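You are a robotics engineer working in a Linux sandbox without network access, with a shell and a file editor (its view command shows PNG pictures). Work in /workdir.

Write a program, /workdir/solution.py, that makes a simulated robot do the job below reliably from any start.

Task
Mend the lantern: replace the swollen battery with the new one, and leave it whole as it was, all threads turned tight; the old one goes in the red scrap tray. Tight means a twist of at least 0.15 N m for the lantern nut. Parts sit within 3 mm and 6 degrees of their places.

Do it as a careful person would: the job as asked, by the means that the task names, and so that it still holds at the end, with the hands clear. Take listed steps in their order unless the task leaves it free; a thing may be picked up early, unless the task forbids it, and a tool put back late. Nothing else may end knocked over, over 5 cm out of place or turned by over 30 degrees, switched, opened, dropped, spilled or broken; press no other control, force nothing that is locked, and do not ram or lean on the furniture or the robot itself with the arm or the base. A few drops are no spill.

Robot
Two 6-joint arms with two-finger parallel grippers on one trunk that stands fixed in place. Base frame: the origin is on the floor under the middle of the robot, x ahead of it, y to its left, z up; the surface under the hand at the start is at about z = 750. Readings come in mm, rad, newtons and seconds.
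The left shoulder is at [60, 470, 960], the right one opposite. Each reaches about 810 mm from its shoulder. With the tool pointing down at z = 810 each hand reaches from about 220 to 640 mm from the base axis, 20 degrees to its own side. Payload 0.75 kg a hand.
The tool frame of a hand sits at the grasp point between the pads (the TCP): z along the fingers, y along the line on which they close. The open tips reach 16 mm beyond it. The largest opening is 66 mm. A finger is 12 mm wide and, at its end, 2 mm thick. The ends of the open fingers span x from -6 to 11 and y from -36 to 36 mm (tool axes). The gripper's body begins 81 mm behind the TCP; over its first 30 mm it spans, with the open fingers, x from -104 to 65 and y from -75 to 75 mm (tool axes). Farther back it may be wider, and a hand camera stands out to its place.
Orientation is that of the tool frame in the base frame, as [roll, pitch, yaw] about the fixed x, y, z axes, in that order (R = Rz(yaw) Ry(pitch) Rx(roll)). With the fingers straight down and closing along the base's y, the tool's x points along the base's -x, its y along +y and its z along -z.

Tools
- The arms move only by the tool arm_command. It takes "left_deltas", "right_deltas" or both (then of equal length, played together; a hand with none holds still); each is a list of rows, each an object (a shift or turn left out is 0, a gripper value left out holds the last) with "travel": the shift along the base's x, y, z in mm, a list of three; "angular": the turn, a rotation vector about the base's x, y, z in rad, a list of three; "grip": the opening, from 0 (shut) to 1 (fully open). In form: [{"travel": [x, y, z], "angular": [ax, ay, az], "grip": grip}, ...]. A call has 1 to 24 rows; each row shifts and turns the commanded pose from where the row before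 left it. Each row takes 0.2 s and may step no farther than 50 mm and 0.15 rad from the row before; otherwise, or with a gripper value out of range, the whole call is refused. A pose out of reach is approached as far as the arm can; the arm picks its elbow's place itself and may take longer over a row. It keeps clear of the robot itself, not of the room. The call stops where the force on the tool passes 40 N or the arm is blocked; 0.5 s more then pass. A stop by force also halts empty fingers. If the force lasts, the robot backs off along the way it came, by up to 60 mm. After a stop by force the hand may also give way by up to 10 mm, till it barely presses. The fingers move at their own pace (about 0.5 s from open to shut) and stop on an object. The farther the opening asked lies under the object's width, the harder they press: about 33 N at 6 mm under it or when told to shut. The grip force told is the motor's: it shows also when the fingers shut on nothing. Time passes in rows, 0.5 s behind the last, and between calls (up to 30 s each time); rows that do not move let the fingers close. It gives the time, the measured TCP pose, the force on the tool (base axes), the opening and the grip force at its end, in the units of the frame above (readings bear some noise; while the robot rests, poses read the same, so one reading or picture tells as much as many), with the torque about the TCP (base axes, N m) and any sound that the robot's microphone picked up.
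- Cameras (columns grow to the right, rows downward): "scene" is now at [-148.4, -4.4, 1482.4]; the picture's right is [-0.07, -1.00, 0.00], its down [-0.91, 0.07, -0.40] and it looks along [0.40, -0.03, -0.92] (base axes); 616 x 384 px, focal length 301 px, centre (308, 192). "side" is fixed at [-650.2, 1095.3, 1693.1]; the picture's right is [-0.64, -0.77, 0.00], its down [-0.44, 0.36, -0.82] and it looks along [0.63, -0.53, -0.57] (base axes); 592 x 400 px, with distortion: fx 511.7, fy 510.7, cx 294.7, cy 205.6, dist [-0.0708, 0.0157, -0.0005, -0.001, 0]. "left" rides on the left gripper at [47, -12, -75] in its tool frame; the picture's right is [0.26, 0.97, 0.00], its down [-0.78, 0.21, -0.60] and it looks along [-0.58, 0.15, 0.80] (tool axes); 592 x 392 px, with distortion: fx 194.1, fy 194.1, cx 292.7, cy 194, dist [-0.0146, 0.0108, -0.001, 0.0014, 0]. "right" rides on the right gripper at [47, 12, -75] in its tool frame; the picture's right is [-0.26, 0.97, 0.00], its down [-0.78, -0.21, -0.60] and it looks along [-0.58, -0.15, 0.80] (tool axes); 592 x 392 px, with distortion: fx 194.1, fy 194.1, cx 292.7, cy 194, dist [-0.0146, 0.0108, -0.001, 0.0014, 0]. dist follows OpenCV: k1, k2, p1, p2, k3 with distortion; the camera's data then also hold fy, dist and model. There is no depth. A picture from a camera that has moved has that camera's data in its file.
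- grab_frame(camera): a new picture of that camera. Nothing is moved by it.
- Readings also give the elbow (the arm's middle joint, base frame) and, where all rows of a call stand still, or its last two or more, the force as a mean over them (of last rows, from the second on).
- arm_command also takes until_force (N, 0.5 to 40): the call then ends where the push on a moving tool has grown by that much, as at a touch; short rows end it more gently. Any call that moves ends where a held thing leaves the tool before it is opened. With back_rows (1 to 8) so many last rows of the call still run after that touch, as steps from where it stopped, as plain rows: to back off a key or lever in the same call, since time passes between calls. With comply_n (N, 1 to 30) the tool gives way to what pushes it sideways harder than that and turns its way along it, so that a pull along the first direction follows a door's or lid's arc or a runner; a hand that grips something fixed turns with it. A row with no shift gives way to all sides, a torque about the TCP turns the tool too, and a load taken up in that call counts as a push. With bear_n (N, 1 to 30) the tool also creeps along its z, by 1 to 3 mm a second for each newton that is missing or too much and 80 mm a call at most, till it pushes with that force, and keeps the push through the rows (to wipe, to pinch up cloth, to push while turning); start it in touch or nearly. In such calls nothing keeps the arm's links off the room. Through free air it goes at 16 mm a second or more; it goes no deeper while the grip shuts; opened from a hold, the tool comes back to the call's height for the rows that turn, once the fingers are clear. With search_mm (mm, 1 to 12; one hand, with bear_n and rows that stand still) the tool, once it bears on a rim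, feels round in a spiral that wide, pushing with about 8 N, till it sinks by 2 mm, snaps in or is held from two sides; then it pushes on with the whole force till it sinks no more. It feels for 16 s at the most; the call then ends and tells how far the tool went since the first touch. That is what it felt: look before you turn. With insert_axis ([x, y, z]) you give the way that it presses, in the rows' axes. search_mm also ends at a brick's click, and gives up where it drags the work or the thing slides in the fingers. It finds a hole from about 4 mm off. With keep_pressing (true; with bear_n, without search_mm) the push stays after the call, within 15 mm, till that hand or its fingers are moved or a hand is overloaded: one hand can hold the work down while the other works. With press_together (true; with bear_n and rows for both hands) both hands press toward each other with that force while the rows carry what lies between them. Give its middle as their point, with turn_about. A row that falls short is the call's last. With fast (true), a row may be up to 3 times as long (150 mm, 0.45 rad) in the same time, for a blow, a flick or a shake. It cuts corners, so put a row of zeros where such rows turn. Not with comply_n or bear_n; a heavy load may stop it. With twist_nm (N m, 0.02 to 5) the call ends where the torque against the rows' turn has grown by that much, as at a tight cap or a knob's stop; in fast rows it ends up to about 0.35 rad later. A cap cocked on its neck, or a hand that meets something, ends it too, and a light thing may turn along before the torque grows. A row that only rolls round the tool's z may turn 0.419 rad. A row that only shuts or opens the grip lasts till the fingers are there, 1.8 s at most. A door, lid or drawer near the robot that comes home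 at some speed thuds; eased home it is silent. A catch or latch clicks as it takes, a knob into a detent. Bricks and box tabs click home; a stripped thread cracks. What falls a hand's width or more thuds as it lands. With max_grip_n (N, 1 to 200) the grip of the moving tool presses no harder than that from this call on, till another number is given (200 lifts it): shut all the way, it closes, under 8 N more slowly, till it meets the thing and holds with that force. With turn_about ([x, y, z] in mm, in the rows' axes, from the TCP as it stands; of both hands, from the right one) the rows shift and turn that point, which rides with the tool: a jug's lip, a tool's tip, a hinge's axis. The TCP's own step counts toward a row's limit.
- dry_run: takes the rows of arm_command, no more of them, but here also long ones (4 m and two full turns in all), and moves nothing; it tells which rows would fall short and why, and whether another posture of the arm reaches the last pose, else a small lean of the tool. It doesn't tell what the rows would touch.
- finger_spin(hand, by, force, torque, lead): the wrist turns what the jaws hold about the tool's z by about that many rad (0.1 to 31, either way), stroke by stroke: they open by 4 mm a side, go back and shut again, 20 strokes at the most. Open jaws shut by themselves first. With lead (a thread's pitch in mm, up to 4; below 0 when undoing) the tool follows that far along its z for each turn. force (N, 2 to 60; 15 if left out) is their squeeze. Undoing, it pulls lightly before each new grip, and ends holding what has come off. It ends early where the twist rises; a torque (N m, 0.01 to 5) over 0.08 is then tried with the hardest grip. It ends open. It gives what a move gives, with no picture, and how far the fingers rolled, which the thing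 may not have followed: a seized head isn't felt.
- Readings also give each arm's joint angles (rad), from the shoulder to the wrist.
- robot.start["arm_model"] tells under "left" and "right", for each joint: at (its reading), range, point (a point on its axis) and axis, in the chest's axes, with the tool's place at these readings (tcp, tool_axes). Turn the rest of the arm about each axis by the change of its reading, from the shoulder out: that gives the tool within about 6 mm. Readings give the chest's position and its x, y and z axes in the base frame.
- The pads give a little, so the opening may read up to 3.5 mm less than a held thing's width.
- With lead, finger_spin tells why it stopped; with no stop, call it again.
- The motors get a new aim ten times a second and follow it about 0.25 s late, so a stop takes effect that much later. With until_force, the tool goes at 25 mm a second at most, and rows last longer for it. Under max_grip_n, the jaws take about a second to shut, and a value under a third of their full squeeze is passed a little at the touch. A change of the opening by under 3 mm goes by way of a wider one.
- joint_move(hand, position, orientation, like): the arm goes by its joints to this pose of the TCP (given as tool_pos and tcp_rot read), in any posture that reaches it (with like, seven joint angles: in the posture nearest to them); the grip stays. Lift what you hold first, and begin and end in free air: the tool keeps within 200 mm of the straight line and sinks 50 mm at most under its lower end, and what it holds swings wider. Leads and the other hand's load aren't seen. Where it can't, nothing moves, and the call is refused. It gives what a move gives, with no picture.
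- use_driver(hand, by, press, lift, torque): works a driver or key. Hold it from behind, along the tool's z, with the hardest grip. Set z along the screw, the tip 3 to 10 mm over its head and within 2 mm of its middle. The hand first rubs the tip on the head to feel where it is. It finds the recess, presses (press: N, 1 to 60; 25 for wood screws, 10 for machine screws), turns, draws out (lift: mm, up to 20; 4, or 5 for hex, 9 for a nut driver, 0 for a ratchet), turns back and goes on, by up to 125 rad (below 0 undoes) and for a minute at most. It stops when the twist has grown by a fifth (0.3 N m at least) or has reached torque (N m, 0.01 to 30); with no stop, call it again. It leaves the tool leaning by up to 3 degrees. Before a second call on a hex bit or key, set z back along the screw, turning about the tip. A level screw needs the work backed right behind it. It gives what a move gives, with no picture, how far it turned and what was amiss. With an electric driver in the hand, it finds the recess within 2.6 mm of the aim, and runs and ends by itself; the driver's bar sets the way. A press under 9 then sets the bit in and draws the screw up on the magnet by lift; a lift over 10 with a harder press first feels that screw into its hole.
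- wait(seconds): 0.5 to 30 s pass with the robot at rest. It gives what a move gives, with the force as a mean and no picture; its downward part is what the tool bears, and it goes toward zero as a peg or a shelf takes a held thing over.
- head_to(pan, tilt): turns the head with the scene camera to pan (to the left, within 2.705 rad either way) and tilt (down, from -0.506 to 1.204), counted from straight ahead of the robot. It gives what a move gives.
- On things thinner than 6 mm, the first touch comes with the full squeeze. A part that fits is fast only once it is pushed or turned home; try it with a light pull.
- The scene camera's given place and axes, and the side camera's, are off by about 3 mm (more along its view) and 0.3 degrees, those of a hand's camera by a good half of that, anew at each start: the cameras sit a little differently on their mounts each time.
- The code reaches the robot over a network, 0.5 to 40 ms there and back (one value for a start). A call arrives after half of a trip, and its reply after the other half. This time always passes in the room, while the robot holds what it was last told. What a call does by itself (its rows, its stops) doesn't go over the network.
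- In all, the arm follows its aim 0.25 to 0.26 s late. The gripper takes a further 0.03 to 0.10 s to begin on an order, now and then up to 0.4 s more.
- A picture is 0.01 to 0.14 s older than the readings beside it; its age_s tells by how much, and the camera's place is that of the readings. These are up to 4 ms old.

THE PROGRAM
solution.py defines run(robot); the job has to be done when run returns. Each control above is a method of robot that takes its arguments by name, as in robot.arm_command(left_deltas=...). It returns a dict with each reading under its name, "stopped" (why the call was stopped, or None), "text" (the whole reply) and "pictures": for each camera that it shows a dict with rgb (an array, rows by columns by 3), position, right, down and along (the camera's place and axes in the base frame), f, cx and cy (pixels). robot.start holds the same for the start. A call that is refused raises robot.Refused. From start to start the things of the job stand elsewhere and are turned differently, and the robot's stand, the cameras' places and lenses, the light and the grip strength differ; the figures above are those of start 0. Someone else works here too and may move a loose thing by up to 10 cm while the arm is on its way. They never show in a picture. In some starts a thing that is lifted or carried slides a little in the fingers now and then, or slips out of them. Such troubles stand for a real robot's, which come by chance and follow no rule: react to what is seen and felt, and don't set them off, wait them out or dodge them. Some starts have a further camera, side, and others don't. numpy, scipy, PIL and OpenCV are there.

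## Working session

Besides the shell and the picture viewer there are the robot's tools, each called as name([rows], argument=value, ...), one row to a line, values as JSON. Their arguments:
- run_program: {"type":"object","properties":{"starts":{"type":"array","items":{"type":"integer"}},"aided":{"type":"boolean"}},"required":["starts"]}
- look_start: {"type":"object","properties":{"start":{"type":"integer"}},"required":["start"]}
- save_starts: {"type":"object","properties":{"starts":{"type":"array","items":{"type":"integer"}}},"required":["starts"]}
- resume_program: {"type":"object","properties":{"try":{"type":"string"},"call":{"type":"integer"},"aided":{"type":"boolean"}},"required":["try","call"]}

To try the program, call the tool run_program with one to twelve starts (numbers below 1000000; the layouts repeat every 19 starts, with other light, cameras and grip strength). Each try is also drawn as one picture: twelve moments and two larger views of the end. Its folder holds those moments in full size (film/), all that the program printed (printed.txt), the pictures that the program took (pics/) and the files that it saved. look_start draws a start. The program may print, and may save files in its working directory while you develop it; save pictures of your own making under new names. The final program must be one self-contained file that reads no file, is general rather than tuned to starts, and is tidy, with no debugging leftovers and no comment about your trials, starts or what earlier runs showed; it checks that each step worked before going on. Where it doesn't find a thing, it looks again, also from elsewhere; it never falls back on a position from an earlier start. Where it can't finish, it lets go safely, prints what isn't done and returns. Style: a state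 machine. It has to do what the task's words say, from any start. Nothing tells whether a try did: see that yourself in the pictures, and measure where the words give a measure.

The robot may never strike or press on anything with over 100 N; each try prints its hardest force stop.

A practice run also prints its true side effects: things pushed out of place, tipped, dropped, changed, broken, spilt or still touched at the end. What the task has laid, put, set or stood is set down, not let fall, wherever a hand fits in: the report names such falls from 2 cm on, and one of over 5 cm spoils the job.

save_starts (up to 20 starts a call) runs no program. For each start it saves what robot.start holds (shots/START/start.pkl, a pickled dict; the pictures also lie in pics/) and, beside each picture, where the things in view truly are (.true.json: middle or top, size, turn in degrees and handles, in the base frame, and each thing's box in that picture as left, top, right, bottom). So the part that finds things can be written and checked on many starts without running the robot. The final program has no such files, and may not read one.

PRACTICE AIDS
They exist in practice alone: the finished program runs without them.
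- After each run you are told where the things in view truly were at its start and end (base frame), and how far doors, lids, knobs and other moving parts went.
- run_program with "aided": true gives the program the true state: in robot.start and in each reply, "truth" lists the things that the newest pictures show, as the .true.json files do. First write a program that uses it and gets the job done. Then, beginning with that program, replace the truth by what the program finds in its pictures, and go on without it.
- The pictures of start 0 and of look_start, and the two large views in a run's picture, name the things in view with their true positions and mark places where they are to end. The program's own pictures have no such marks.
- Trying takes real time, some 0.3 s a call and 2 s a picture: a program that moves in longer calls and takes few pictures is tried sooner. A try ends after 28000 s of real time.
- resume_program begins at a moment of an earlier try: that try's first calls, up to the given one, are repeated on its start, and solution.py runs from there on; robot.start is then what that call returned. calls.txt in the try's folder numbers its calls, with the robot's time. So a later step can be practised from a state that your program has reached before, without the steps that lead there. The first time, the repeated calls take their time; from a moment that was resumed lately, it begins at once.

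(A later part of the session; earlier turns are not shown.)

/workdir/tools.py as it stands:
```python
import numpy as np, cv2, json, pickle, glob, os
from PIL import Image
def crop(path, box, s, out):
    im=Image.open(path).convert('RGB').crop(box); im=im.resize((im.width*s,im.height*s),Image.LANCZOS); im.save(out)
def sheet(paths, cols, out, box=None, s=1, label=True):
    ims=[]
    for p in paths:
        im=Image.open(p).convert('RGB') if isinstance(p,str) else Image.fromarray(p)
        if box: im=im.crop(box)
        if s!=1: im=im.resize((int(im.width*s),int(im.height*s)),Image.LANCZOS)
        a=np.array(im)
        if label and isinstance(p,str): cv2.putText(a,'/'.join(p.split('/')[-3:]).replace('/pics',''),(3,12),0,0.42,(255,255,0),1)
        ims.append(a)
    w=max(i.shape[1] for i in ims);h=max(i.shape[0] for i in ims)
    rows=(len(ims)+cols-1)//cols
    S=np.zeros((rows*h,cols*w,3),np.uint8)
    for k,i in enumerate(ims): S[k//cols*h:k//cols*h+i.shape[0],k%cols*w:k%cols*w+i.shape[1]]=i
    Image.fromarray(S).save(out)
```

View /workdir/v/a.png

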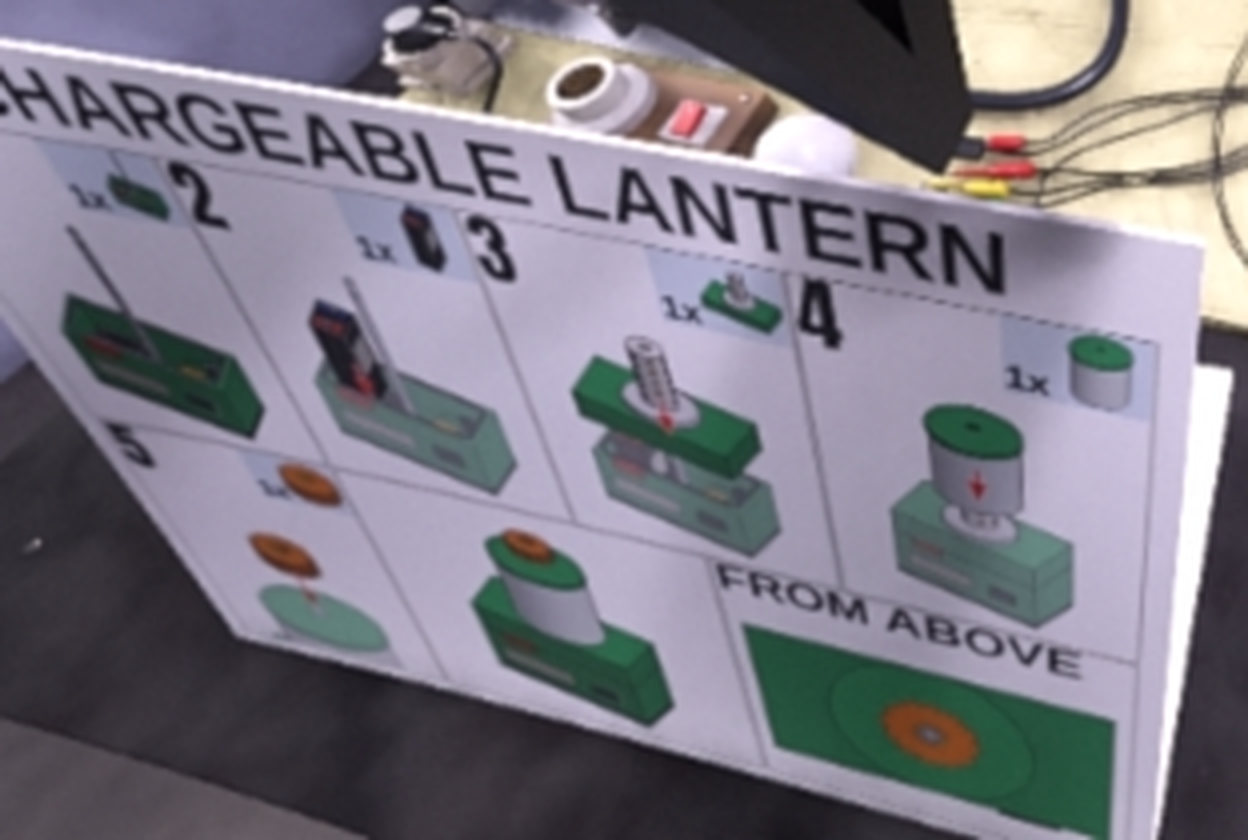

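View /workdir/v/b.png

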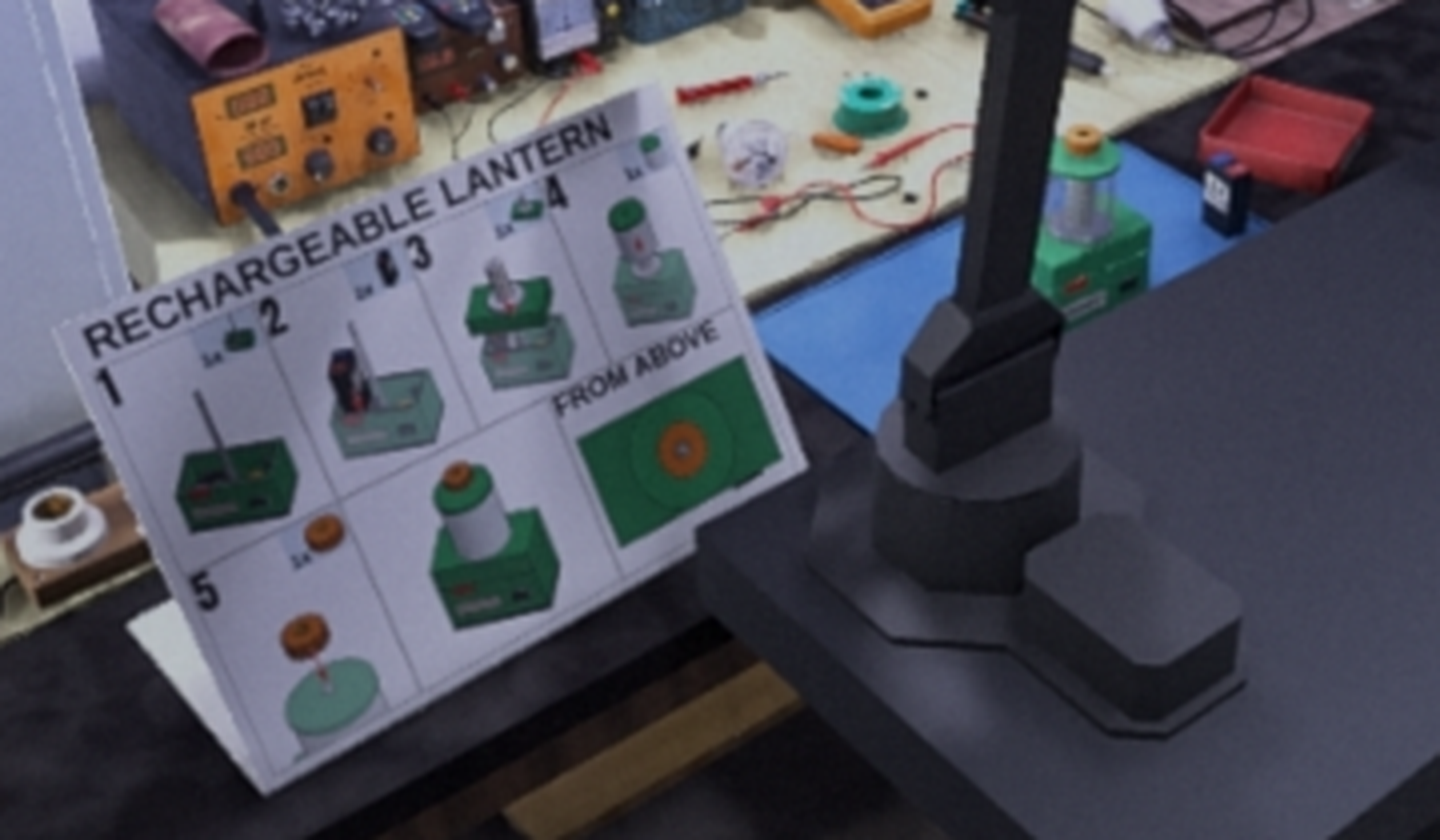

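View /workdir/v/c.png

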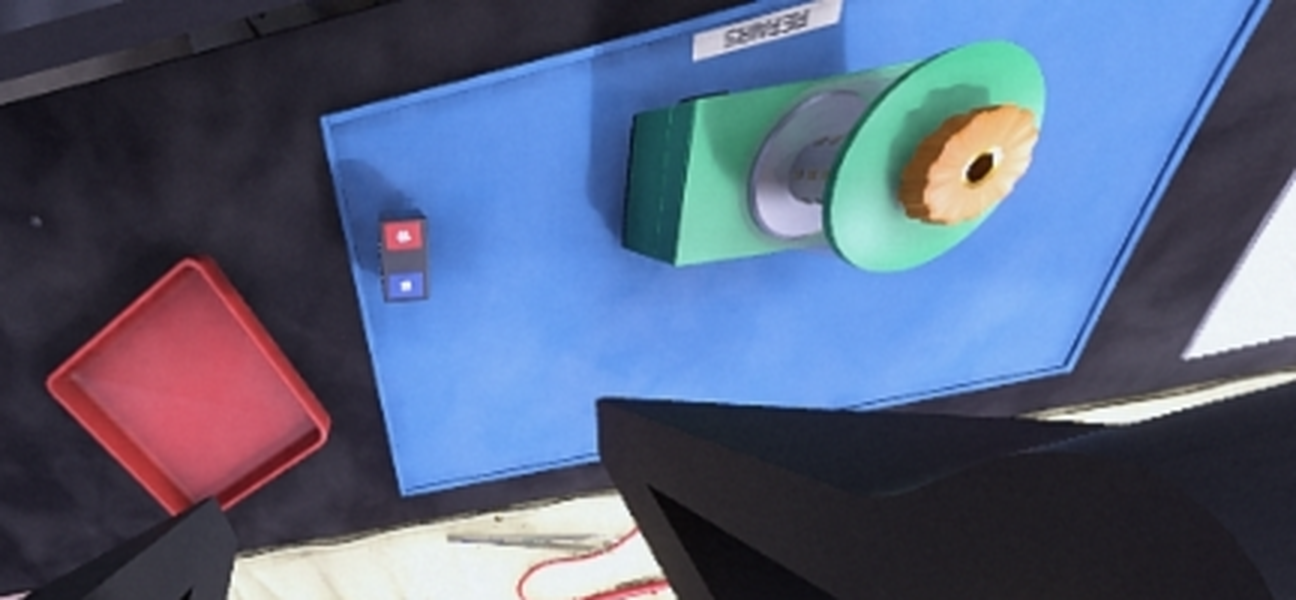

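```bash
cd /workdir; python3 -c "
from tools import *
sheet([f'shots/{s}/pics/000_scene.png' for s in range(1,10)],3,'v/a.png')
sheet([f'shots/{s}/pics/000_left.png' for s in range(1,10)],3,'v/b.png')
"
```

```text
(no output)
```

View /workdir/v/a.png

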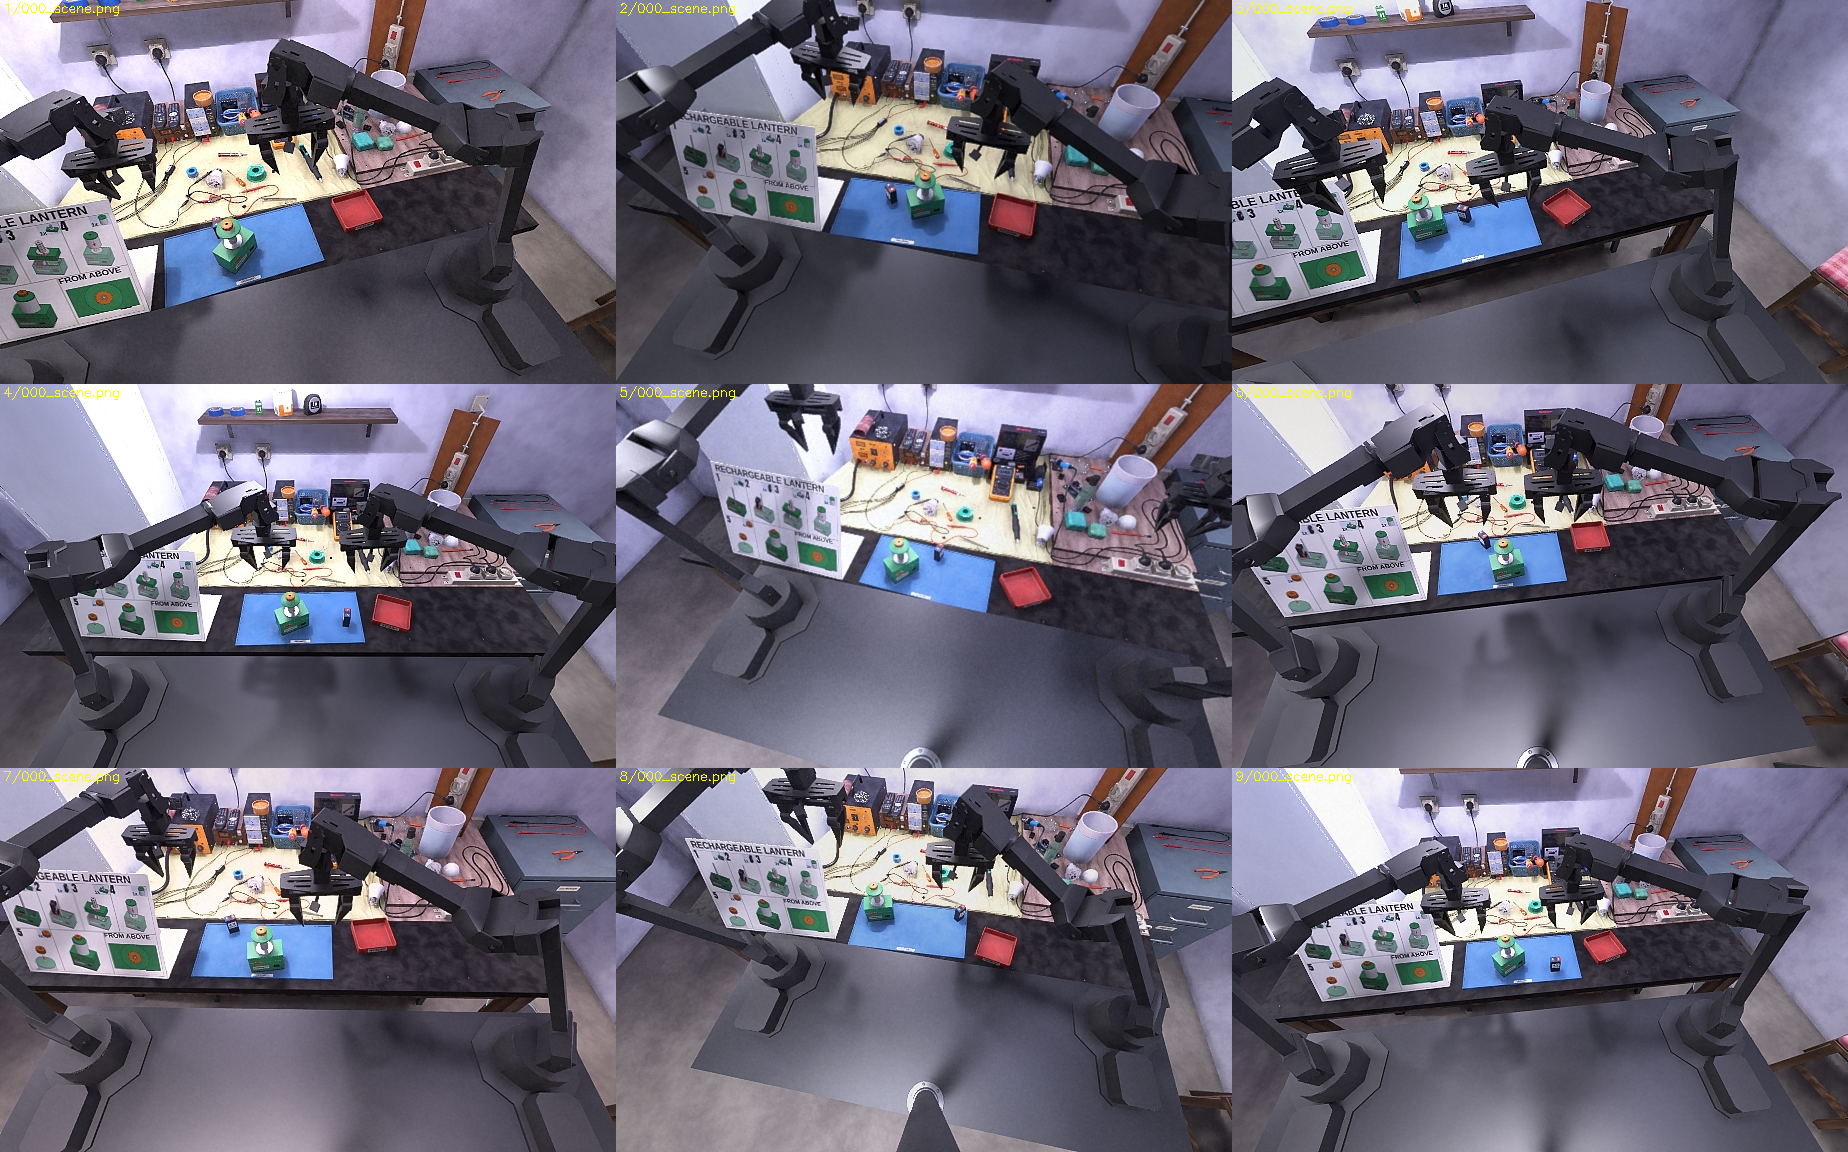

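View /workdir/v/b.png

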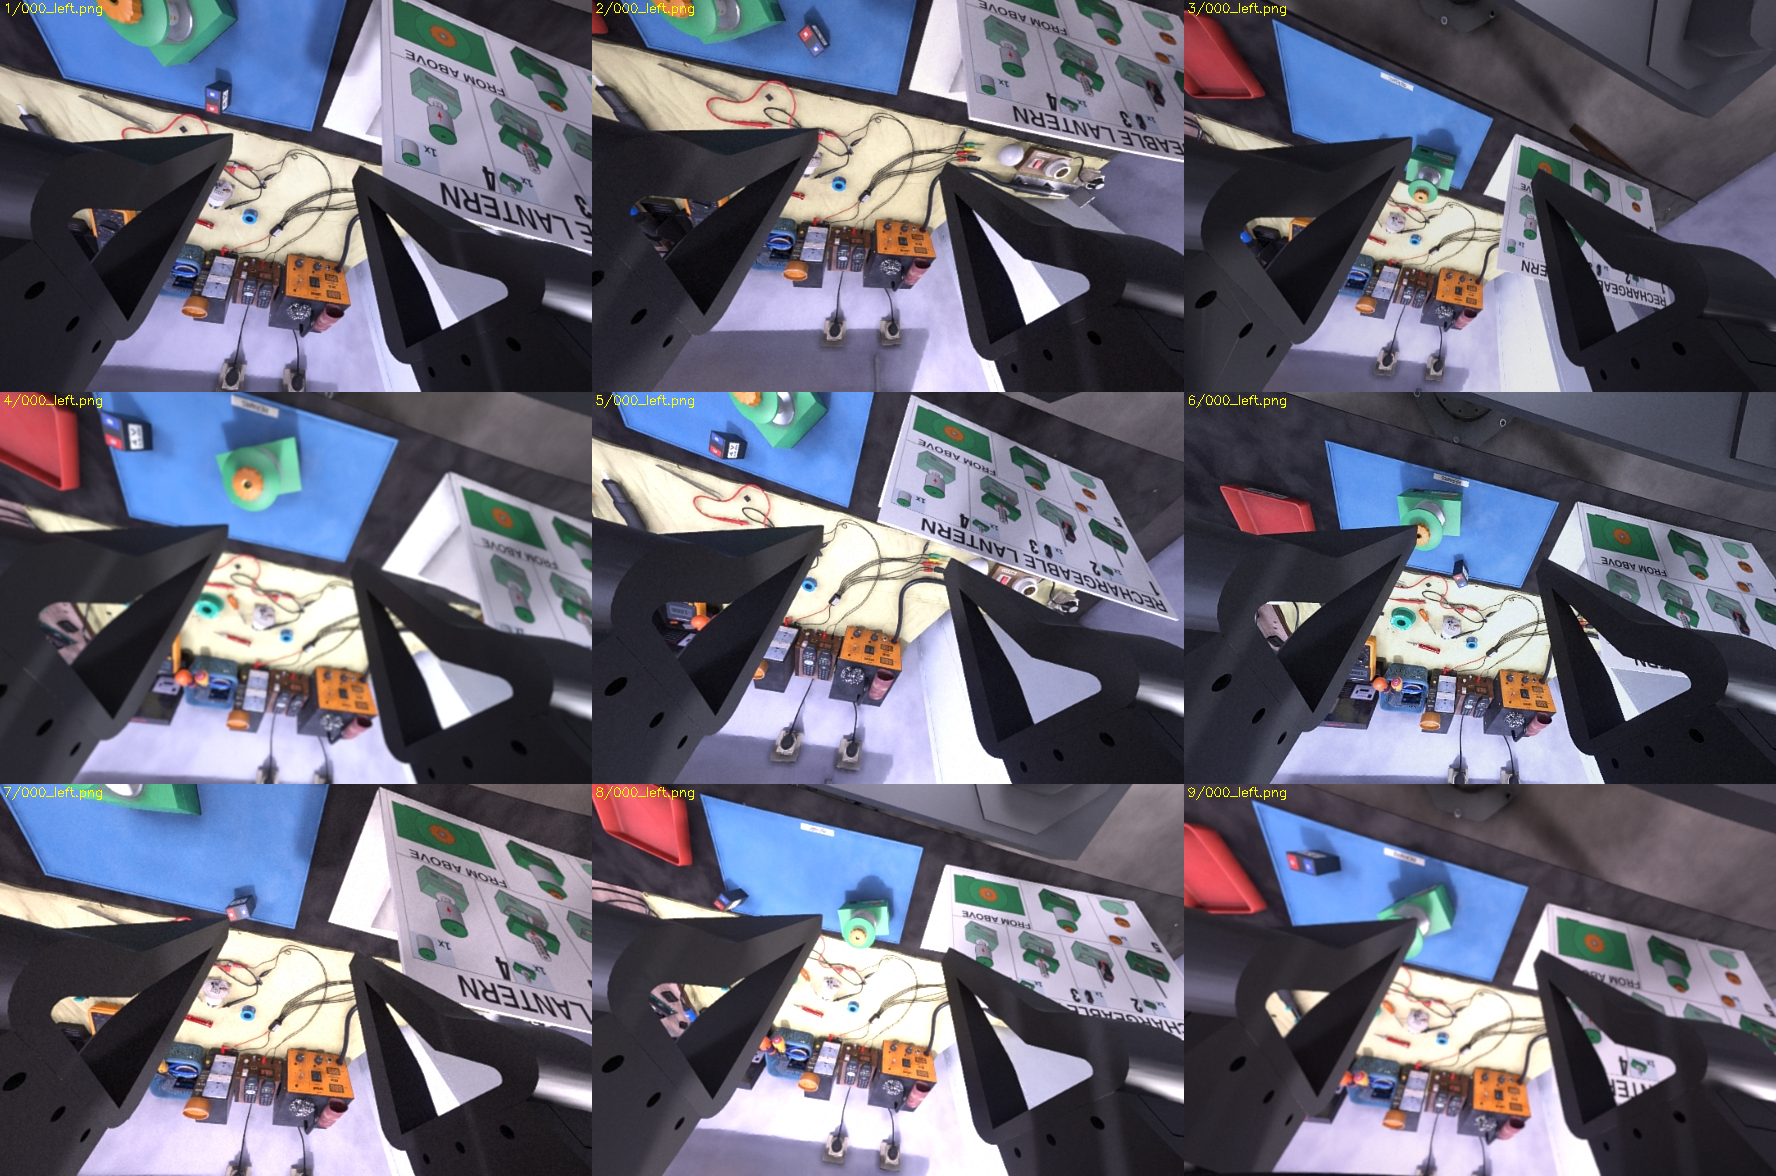

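```bash
cd /workdir; cat > solution.py <<'E'
import numpy as np, pickle, os, sys, time
from scipy.spatial.transform import Rotation as Ro
def run(robot):
    print(os.getcwd(), os.listdir('.'), sys.version, [m for m in dir(robot) if not m.startswith('_')])
    print(os.path.exists('/workdir/tools.py'))
    log=[]
    def show(r,tag):
        log.append((tag,r))
        print(tag,r['time'] if 'time' in r else None,r.get('left_tool_pos'),r.get('left_tcp_rot'),r.get('left_force'),r['stopped'],list(r['pictures']))
        return r
    r=robot.start
    T={t['name']:t for t in r['truth']}
    nut=np.array(T['lantern nut']['centre'])
    r=show(robot.arm_command(right_deltas=[dict(travel=[0,-40,0])]*6),'right away'); print(r['text']); print(r.keys())
    p=np.array(r['left_tool_pos'])
    d=nut+[0,0,100]-p
    r=show(robot.arm_command(left_deltas=[dict(travel=list(d/10))]*10),'go'); print(nut+[0,0,100])
    g=show(robot.grab_frame(camera='left'),'pic'); print(g['text']); print(g.keys())
    for k in range(3): r=show(robot.arm_command(left_deltas=[dict(travel=[0,0,0])]),'zero')
    for ax in range(3):
        for s in (1,-1):
            for k in range(6):
                t=[0,0,0]; t[ax]=s*1.0
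                r=show(robot.arm_command(left_deltas=[dict(travel=t)]),f'step {t}')
    for k in range(3):
        r=show(robot.arm_command(left_deltas=[dict(travel=[0,0,-25])]),'down')
        g=show(robot.grab_frame(camera='left'),'pic')
    r=show(robot.arm_command(left_deltas=[dict(travel=[0,0,25])]*2),'up')
    for a in (1,1,-1,-1,-1,-1):
        r=show(robot.arm_command(left_deltas=[dict(angular=[0,0,a*0.39])]*2),'yaw')
        g=show(robot.grab_frame(camera='left'),'pic')
    print(robot.dry_run(left_deltas=[dict(travel=[300,-300,0])])['text'])
    pickle.dump(log,open('log.pkl','wb'))
E
```

```text
(no output)
```

run_program(starts=[0], aided=true)

```text
start 0: the program ran to its end; ended at 41 s after 62 calls; force stops 0; side effects: none; picture: runs/002_start0/film.png
truly, at the start (base frame, mm): lantern base middle [274.0, 182.0, 830.0], turned -94.0 degrees; new battery middle [277.0, 13.0, 788.0], turned -97.0 degrees; lantern deck middle [275.0, 182.0, 845.0], turned -94.0 degrees; lantern globe middle [275.0, 182.0, 864.0], turned -94.0 degrees; lantern nut middle [275.0, 182.0, 906.0], turned -94.0 degrees; red scrap tray inside top [335.0, -127.0, 754.0], turned -68.0 degrees; red scrap tray middle [335.0, -127.0, 765.0], turned -68.0 degrees; blue repair board middle [319.0, 194.0, 754.0], turned -90.0 degrees; lantern leaflet middle [327.0, 680.0, 883.0], turned -88.0 degrees; tweezers middle [479.0, 72.0, 755.0], turned 76.0 degrees; tweezer leaf middle [481.0, 59.0, 754.0], turned to -0.0 degrees (shut 0.0, open 4.0); driver chip middle [483.0, 180.0, 751.0], turned -50.0 degrees; red probe lead middle [505.0, 162.0, 753.0]; black tester clip middle [546.0, 360.0, 755.0], turned -56.0 degrees; green hook clip lead middle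 [571.0, 500.0, 752.0]; yellow hook clip lead middle [575.0, 503.0, 752.0]
truly, at the end (base frame, mm): lantern base middle [274.0, 182.0, 830.0], turned -94.0 degrees; new battery middle [277.0, 13.0, 788.0], turned -97.0 degrees; lantern deck middle [275.0, 182.0, 845.0], turned -94.0 degrees; lantern globe middle [275.0, 182.0, 864.0], turned -94.0 degrees; lantern nut middle [275.0, 182.0, 906.0], turned -94.0 degrees; red scrap tray inside top [335.0, -127.0, 754.0], turned -68.0 degrees; blue repair board middle [319.0, 194.0, 754.0], turned -90.0 degrees; driver chip middle [483.0, 180.0, 751.0], turned -50.0 degrees; red scrap tray middle [335.0, -127.0, 765.0], turned -68.0 degrees; red probe lead middle [505.0, 162.0, 753.0]; tweezers middle [479.0, 72.0, 755.0], turned 76.0 degrees; tweezer leaf middle [481.0, 59.0, 754.0], turned to -0.0 degrees (shut 0.0, open 4.0); red test probe middle [544.0, 146.0, 755.0], turned 97.0 degrees; black probe lead middle [546.0, 269.0, 754.0]; red tester clip middle [534.0, 302.0, 755.0], turned -98.0 degrees; red probe plug middle [545.0, 274.0, 754.0], turned -98.0 degrees
truly, parts that move: tweezer leaf turns from 0 (shut) to 4 (open) degrees: -0 at the start, -0 to -0 on the way, -0 at the end; iron strip switch turns from -12 (shut) to 12 (open) degrees: -12 at the start, -12 to -12 on the way, -12 at the end
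ne []
step [0, -1.0, 0] 23.6 [274.1, 185.0, 1004.0] [3.126, -0.003, -3.141] [-3.5, 5.8, -4.0] None []
step [0, 0, 1.0] 24.3 [273.8, 184.6, 1004.2] [3.126, -0.003, -3.141] [-2.2, 5.3, -4.2] None []
step [0, 0, 1.0] 25.0 [274.2, 184.2, 1005.4] [3.127, -0.002, 3.141] [-4.1, 5.6, -4.3] None []
step [0, 0, 1.0] 25.8 [273.9, 183.8, 1005.9] [3.127, -0.003, 3.141] [-3.6, 4.8, -4.2] None []
step [0, 0, 1.0] 26.5 [273.8, 183.9, 1006.4] [3.126, -0.003, 3.14] [-3.0, 5.1, -3.9] None []
step [0, 0, 1.0] 27.2 [274.0, 184.0, 1006.7] [3.126, -0.003, 3.14] [-3.6, 5.5, -4.4] None []
step [0, 0, 1.0] 27.9 [274.1, 184.1, 1008.6] [3.124, -0.004, 3.14] [-2.9, 4.7, -4.9] None []
step [0, 0, -1.0] 28.6 [274.1, 184.0, 1008.9] [3.124, -0.004, 3.14] [-1.0, 2.3, -1.2] None []
step [0, 0, -1.0] 29.3 [274.1, 184.0, 1008.9] [3.126, -0.004, 3.14] [-0.7, 0.9, 0.5] None []
step [0, 0, -1.0] 30.0 [274.3, 183.7, 1008.9] [3.126, -0.004, 3.14] [0.7, -0.3, 1.3] None []
step [0, 0, -1.0] 30.8 [274.4, 183.0, 1008.9] [3.13, -0.002, 3.14] [0.8, 0.1, 1.8] None []
step [0, 0, -1.0] 31.5 [274.8, 182.5, 1008.8] [3.131, 0.002, 3.14] [0.8, -2.1, 3.5] None []
step [0, 0, -1.0] 32.2 [274.9, 182.3, 1008.1] [3.133, 0.002, 3.14] [2.1, -2.2, 4.0] None []
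down 32.9 [274.3, 183.3, 986.7] [3.138, 0.005, 3.14] [1.2, -0.7, 4.3] None []
pic None None None None None ['left']
down 33.6 [274.1, 183.6, 962.4] [3.14, 0.007, 3.14] [1.3, -0.5, 4.4] None []
pic None None None None None ['left']
down 34.4 [274.7, 182.8, 937.3] [3.138, 0.005, 3.14] [-0.9, -1.7, 4.1] None []
pic None None None None None ['left']
up 35.3 [272.8, 185.2, 968.8] [3.107, -0.017, -3.141] [1.0, -0.3, -6.0] None []
yaw 36.2 [272.8, 184.7, 971.3] [3.103, 0.012, -2.372] [-0.3, -1.2, -6.4] None []
pic None None None None None ['left']
yaw 37.1 [272.3, 184.5, 973.0] [3.119, 0.035, -1.597] [-1.3, 0.1, -4.4] None []
pic None None None None None ['left']
yaw 38.1 [272.7, 184.2, 973.3] [3.103, 0.01, -2.349] [0.4, -2.3, -2.2] None []
pic None None None None None ['left']
yaw 39.1 [273.2, 183.6, 973.5] [3.11, -0.017, -3.136] [1.7, -2.0, -1.1] None []
pic None None None None None ['left']
yaw 40.0 [273.9, 183.1, 973.4] [3.133, -0.03, 2.369] [3.2, -5.1, -0.5] None []
pic None None None None None ['left']
yaw 41.0 [273.9, 182.4, 973.2] [-3.124, -0.023, 1.593] [4.7, -6.3, -0.6] None []
pic None None None None None ['left']
left hand would fall short: row 1 (row 1: the arm is stretched; short by 216.0 mm and 0.0 rad; no clear posture reaches the last pose from here)
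```

```bash
cd /workdir; ls -R runs | head -50; cut -c1-400 runs/002_start0/printed.txt | head -70; head -8 runs/002_start0/calls.txt | cut -c1-300
```

```text
runs:
002_start0

runs/002_start0:
calls.txt
film
film.png
log.pkl
pics
printed.txt
solution.py

runs/002_start0/film:
00_0s.png
01_5s.png
02_5s.png
03_11s.png
04_16s.png
05_22s.png
06_22s.png
07_28s.png
08_33s.png
09_38s.png
10_38s.png
11_41s.png

runs/002_start0/pics:
000_left.json
000_left.png
000_right.json
000_right.png
000_scene.json
000_scene.png
000_side.json
000_side.png
003_left.json
003_left.png
049_left.json
049_left.png
052_left.json
052_left.png
054_left.json
054_left.png
057_left.json
057_left.png
059_left.json
059_left.png
062_left.json
062_left.png
064_left.json
/workdir/runs/002_start0 ['.link', 'solution.py', 'printed.txt', 'pics'] 3.13.15 (main, Aug  5 2026, 12:25:43) [GCC 15.3.0] ['Refused', 'start']
True
right away 1.8 [369.3, 464.0, 1101.8] [3.14, -0.007, 3.142] [-1.3, -0.6, -0.1] None []
time: 1.8
left_tool_pos: [369.3, 464.0, 1101.8]
left_tcp_rot: [3.14, -0.007, 3.142]
left_force: [-1.3, -0.6, -0.1]
left_wrist_torque: [0.03, 0.07, 0.02]
left_finger_gap: 66.0
left_gripper_force: 0.0
left_joint angles: [0.019, -0.152, 0.0, 1.602, -0.002, 1.7, 0.017]
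left_elbow: [73.0, 470.0, 1265.8]
right_tool_pos: [290.7, -234.9, 1044.2]
right_tcp_rot: [-3.129, -0.016, -3.14]
right_force: [5.5, 7.7, 2.7]
right_wrist_torque: [-0.22, 0.13, -0.03]
right_finger_gap: 66.0
right_gripper_force: 0.0
right_joint angles: [0.792, -0.084, 0.0, 1.721, 0.003, 1.525, 0.791]
right_elbow: [83.8, -446.1, 1263.9]
right joints allow a turn about the tool's z of: [2.269, -3.84]
chest position: [0.0, 0.1, 960.2]
chest axes: [[1.0, 0.0, 0.0], [0.0, 1.0, 0.0], [0.0, 0.0, 1.0]]
head pan, tilt: [-0.075, 1.161]
dict_keys(['stopped', 'text', 'time', 'left_tool_pos', 'left_tcp_rot', 'left_force', 'left_wrist_torque', 'left_finger_gap', 'left_gripper_force', 'left_joint angles', 'left_elbow', 'right_tool_pos', 'right_tcp_rot', 'right_force', 'right_wrist_torque', 'right_finger_gap', 'right_gripper_force', 'right_joint angles', 'right_elbow', "right joints allow a turn about the tool's z of", 'chest position
go 4.3 [271.6, 187.4, 1006.2] [3.13, -0.003, 3.141] [-4.6, 8.3, -1.6] None []
[ 275.  182. 1006.]
pic None None None None None ['left']
taken
dict_keys(['stopped', 'text', 'taken', 'truth', 'pictures'])
zero 5.0 [271.3, 186.0, 1006.1] [3.13, -0.002, 3.141] [-3.9, 7.8, -2.0] None []
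zero 5.8 [271.3, 185.8, 1006.2] [3.13, -0.002, 3.141] [-4.6, 7.5, -0.8] None []
zero 6.5 [271.4, 185.7, 1006.3] [3.13, -0.002, 3.141] [-4.5, 6.6, -1.0] None []
step [1.0, 0, 0] 7.2 [272.1, 184.8, 1006.7] [3.131, 0.0, 3.14] [-5.9, 7.2, -2.4] None []
step [1.0, 0, 0] 7.9 [272.9, 184.3, 1006.6] [3.131, 0.0, -3.142] [-5.9, 7.7, -3.7] None []
step [1.0, 0, 0] 8.6 [274.1, 184.2, 1007.0] [3.133, 0.0, -3.142] [-5.8, 7.8, -3.2] None []
step [1.0, 0, 0] 9.3 [275.2, 183.7, 1006.8] [3.133, 0.002, -3.142] [-7.1, 7.1, -2.9] None []
step [1.0, 0, 0] 10.0 [276.4, 184.1, 1007.0] [3.133, 0.002, -3.142] [-6.1, 6.5, -4.2] None []
step [1.0, 0, 0] 10.8 [277.2, 184.3, 1006.7] [3.133, 0.002, -3.142] [-6.7, 7.0, -3.5] None []
step [-1.0, 0, 0] 11.5 [277.4, 184.2, 1006.8] [3.133, 0.002, -3.142] [-5.4, 6.6, -2.4] None []
step [-1.0, 0, 0] 12.2 [277.4, 184.1, 1006.9] [3.134, 0.002, -3.142] [-3.6, 5.5, -1.8] None []
step [-1.0, 0, 0] 12.9 [277.0, 183.8, 1007.2] [3.134, 0.002, -3.142] [-2.4, 4.4, -0.3] None []
step [-1.0, 0, 0] 13.6 [276.4, 183.0, 1007.0] [3.133, 0.002, -3.142] [1.3, -0.8, 1.4] None []
step [-1.0, 0, 0] 14.3 [276.3, 183.0, 1006.9] [3.133, 0.002, -3.142] [2.6, -2.8, 2.0] None []
step [-1.0, 0, 0] 15.0 [275.1, 183.4, 1006.0] [3.131, 0.0, 3.142] [4.0, -3.0, 2.5] None []
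step [0, 1.0, 0] 15.8 [274.9, 183.7, 1005.6] [3.129, -0.002, 3.142] [3.1, -4.3, 3.4] None []
step [0, 1.0, 0] 16.5 [274.7, 184.3, 1004.9] [3.128, -0.003, -3.141] [2.8, -5.1, 3.4] None []
step [0, 1.0, 0] 17.2 [274.6, 184.6, 1004.4] [3.128, -0.003, -3.141] [2.3, -5.1, 3.5] None []
step [0, 1.0, 0] 17.9 [274.8, 185.3, 1003.6] [3.126, -0.005, -3.141] [4.4, -5.3, 3.2] None []
step [0, 1.0, 0] 18.6 [274.1, 186.3, 1002.5] [3.122, -0.007, 3.142] [4.0, -6.9, 2.4] None []
step [0, 1.0, 0] 19.3 [274.5, 187.2, 1002.2] [3.121, -0.007, 3.142] [3.8, -6.4, 2.2] None []
step [0, -1.0, 0] 20.0 [274.5, 187.3, 1002.1] [3.121, -0.008, 3.142] [3.5, -7.1, 3.2] None []
step [0, -1.0, 0] 20.8 [274.5, 187.3, 1002.1] [3.121, -0.007, -3.14] [0.7, -0.9, -0.3] None []
step [0, -1.0, 0] 21.5 [274.5, 187.3, 1002.2] [3.121, -0.007, 3.142] [-0.8, 1.8, -2.1] None []
step [0, -1.0, 0] 22.2 [274.2, 186.9, 1002.3] [3.121, -0.007, 3.142] [-1.7, 3.2, -2.6] None []
step [0, -1.0, 0] 22.9 [274.0, 185.4, 1003.4] [3.124, -0.005, -3.141] [-3.3, 5.6, -4.3] None []
step [0, -1.0, 0] 23.6 [274.1, 185.0, 1004.0] [3.126, -0.003, -3.141] [-3.5, 5.8, -4.0] None []
step [0, 0, 1.0] 24.3 [273.8, 184.6, 1004.2] [3.126, -0.003, -3.141] [-2.2, 5.3, -4.2] None []
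step [0, 0, 1.0] 25.0 [274.2, 184.2, 1005.4] [3.127, -0.002, 3.141] [-4.1, 5.6, -4.3] None []
step [0, 0, 1.0] 25.8 [273.9, 183.8, 1005.9] [3.127, -0.003, 3.141] [-3.6, 4.8, -4.2] None []
step [0, 0, 1.0] 26.5 [273.8, 183.9, 1006.4] [3.126, -0.003, 3.14] [-3.0, 5.1, -3.9] None []
step [0, 0, 1.0] 27.2 [274.0, 184.0, 1006.7] [3.126, -0.003, 3.14] [-3.6, 5.5, -4.4] None []
step [0, 0, 1.0] 27.9 [274.1, 184.1, 1008.6] [3.124, -0.004, 3.14] [-2.9, 4.7, -4.9] None []
step [0, 0, -1.0] 28.6 [274.1, 184.0, 1008.9] [3.124, -0.004, 3.14] [-1.0, 2.3, -1.2] None []
step [0, 0, -1.0] 29.3 [274.1, 184.0, 1008.9] [3.126, -0.004, 3.14] [-0.7, 0.9, 0.5] None []
step [0, 0, -1.0] 30.0 [274.3, 183.7, 1008.9] [3.126, -0.004, 3.14] [0.7, -0.3, 1.3] None []
step [0, 0, -1.0] 30.8 [274.4, 183.0, 1008.9] [3.13, -0.002, 3.14] [0.8, 0.1, 1.8] None []
step [0, 0, -1.0] 31.5 [274.8, 182.5, 1008.8] [3.131, 0.002, 3.14] [0.8, -2.1, 3.5] None []
step [0, 0, -1.0] 32.2 [274.9, 182.3, 1008.1] [3.133, 0.002, 3.14] [2.1, -2.2, 4.0] None []
down 32.9 [274.3, 183.3, 986.7] [3.138, 0.005, 3.14] [1.2, -0.7, 4.3] None []
1 1.8 s arm_command
2 4.3 s arm_command
3 4.3 s grab_frame
4 5.0 s arm_command
5 5.8 s arm_command
6 6.5 s arm_command
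7 7.2 s arm_command
8 7.9 s arm_command
```

```bash
cd /workdir; python3 -c "
from tools import *
fs=sorted(glob.glob('runs/002_start0/pics/*_left.png'))[1:]
print(fs)
sheet([fs[i] for i in (0,1,2,3,5,9)],3,'v/a.png')
crop(fs[3],(100,0,500,300),3,'v/b.png')
"
```

```text
['runs/002_start0/pics/003_left.png', 'runs/002_start0/pics/049_left.png', 'runs/002_start0/pics/052_left.png', 'runs/002_start0/pics/054_left.png', 'runs/002_start0/pics/057_left.png', 'runs/002_start0/pics/059_left.png', 'runs/002_start0/pics/062_left.png', 'runs/002_start0/pics/064_left.png', 'runs/002_start0/pics/066_left.png', 'runs/002_start0/pics/068_left.png']
```

View /workdir/v/a.png

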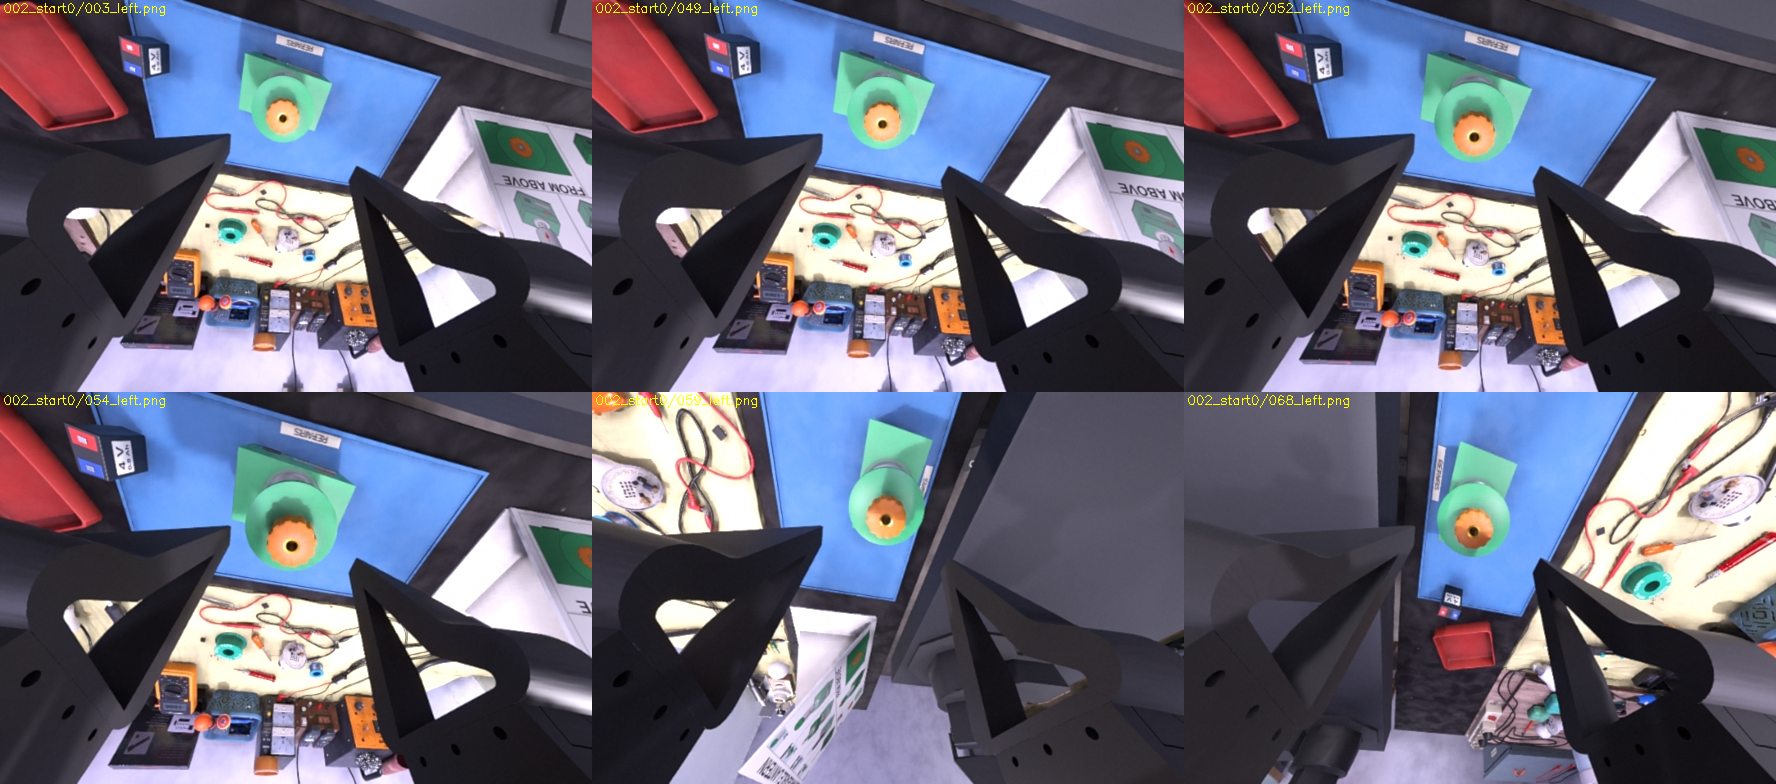

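```bash
cd /workdir; python3 -c "
from tools import *
im=Image.open('runs/002_start0/pics/054_left.png').crop((200,20,400,190)); im.resize((1200,1020),Image.NEAREST).save('v/b.png')
import pickle
L=pickle.load(open('runs/002_start0/log.pkl','rb'))
for t,r in L:
    if t=='pic': print({k:v for k,v in r['pictures']['left'].items() if k!='rgb'}); break
for s in range(0,19,2):
    d=pickle.load(open(f'shots/{s}/start.pkl','rb'))
    print(s,[(c,p['rgb'].shape,p['f'],p['cx'],p['cy'],p.get('dist')) for c,p in d['pictures'].items() if c in('left','scene')])
"
```

```text
{'position': array([ 223.1,  173.9, 1081.9]), 'right': array([-0.2551,  0.9669,  0.0121]), 'down': array([0.7761, 0.1972, 0.5989]), 'along': array([ 0.5768,  0.1622, -0.8007]), 'f': 194.1, 'cx': 292.7, 'cy': 194.0, 'fy': 194.1, 'dist': array([-0.0146,  0.0108, -0.001 ,  0.0014,  0.    ]), 'model': 'radial', 'age_s': 0.041}
0 [('scene', (384, 616, 3), 300.6, 308.0, 192.0, None), ('left', (392, 592, 3), 194.1, 292.7, 194.0, array([-0.0146,  0.0108, -0.001 ,  0.0014,  0.    ]))]
2 [('scene', (384, 616, 3), 294.6, 308.0, 192.0, None), ('left', (392, 592, 3), 194.1, 292.7, 194.0, array([-0.0146,  0.0108, -0.001 ,  0.0014,  0.    ]))]
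4 [('scene', (384, 616, 3), 251.6, 308.0, 192.0, None), ('left', (392, 592, 3), 194.1, 292.7, 194.0, array([-0.0146,  0.0108, -0.001 ,  0.0014,  0.    ]))]
6 [('scene', (384, 616, 3), 257.9, 308.0, 192.0, None), ('left', (392, 592, 3), 194.1, 292.7, 194.0, array([-0.0146,  0.0108, -0.001 ,  0.0014,  0.    ]))]
8 [('scene', (384, 616, 3), 231.7, 308.0, 192.0, None), ('left', (392, 592, 3), 194.1, 292.7, 194.0, array([-0.0146,  0.0108, -0.001 ,  0.0014,  0.    ]))]
10 [('scene', (384, 616, 3), 283.1, 308.0, 192.0, None), ('left', (392, 592, 3), 194.1, 292.7, 194.0, array([-0.0146,  0.0108, -0.001 ,  0.0014,  0.    ]))]
12 [('scene', (384, 616, 3), 286.2, 308.0, 192.0, None), ('left', (392, 592, 3), 194.1, 292.7, 194.0, array([-0.0146,  0.0108, -0.001 ,  0.0014,  0.    ]))]
14 [('scene', (384, 616, 3), 300.6, 308.0, 192.0, None), ('left', (392, 592, 3), 194.1, 292.7, 194.0, array([-0.0146,  0.0108, -0.001 ,  0.0014,  0.    ]))]
16 [('scene', (384, 616, 3), 244.6, 308.0, 192.0, None), ('left', (392, 592, 3), 194.1, 292.7, 194.0, array([-0.0146,  0.0108, -0.001 ,  0.0014,  0.    ]))]
18 [('scene', (384, 616, 3), 274.6, 308.0, 192.0, None), ('left', (392, 592, 3), 194.1, 292.7, 194.0, array([-0.0146,  0.0108, -0.001 ,  0.0014,  0.    ]))]
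```

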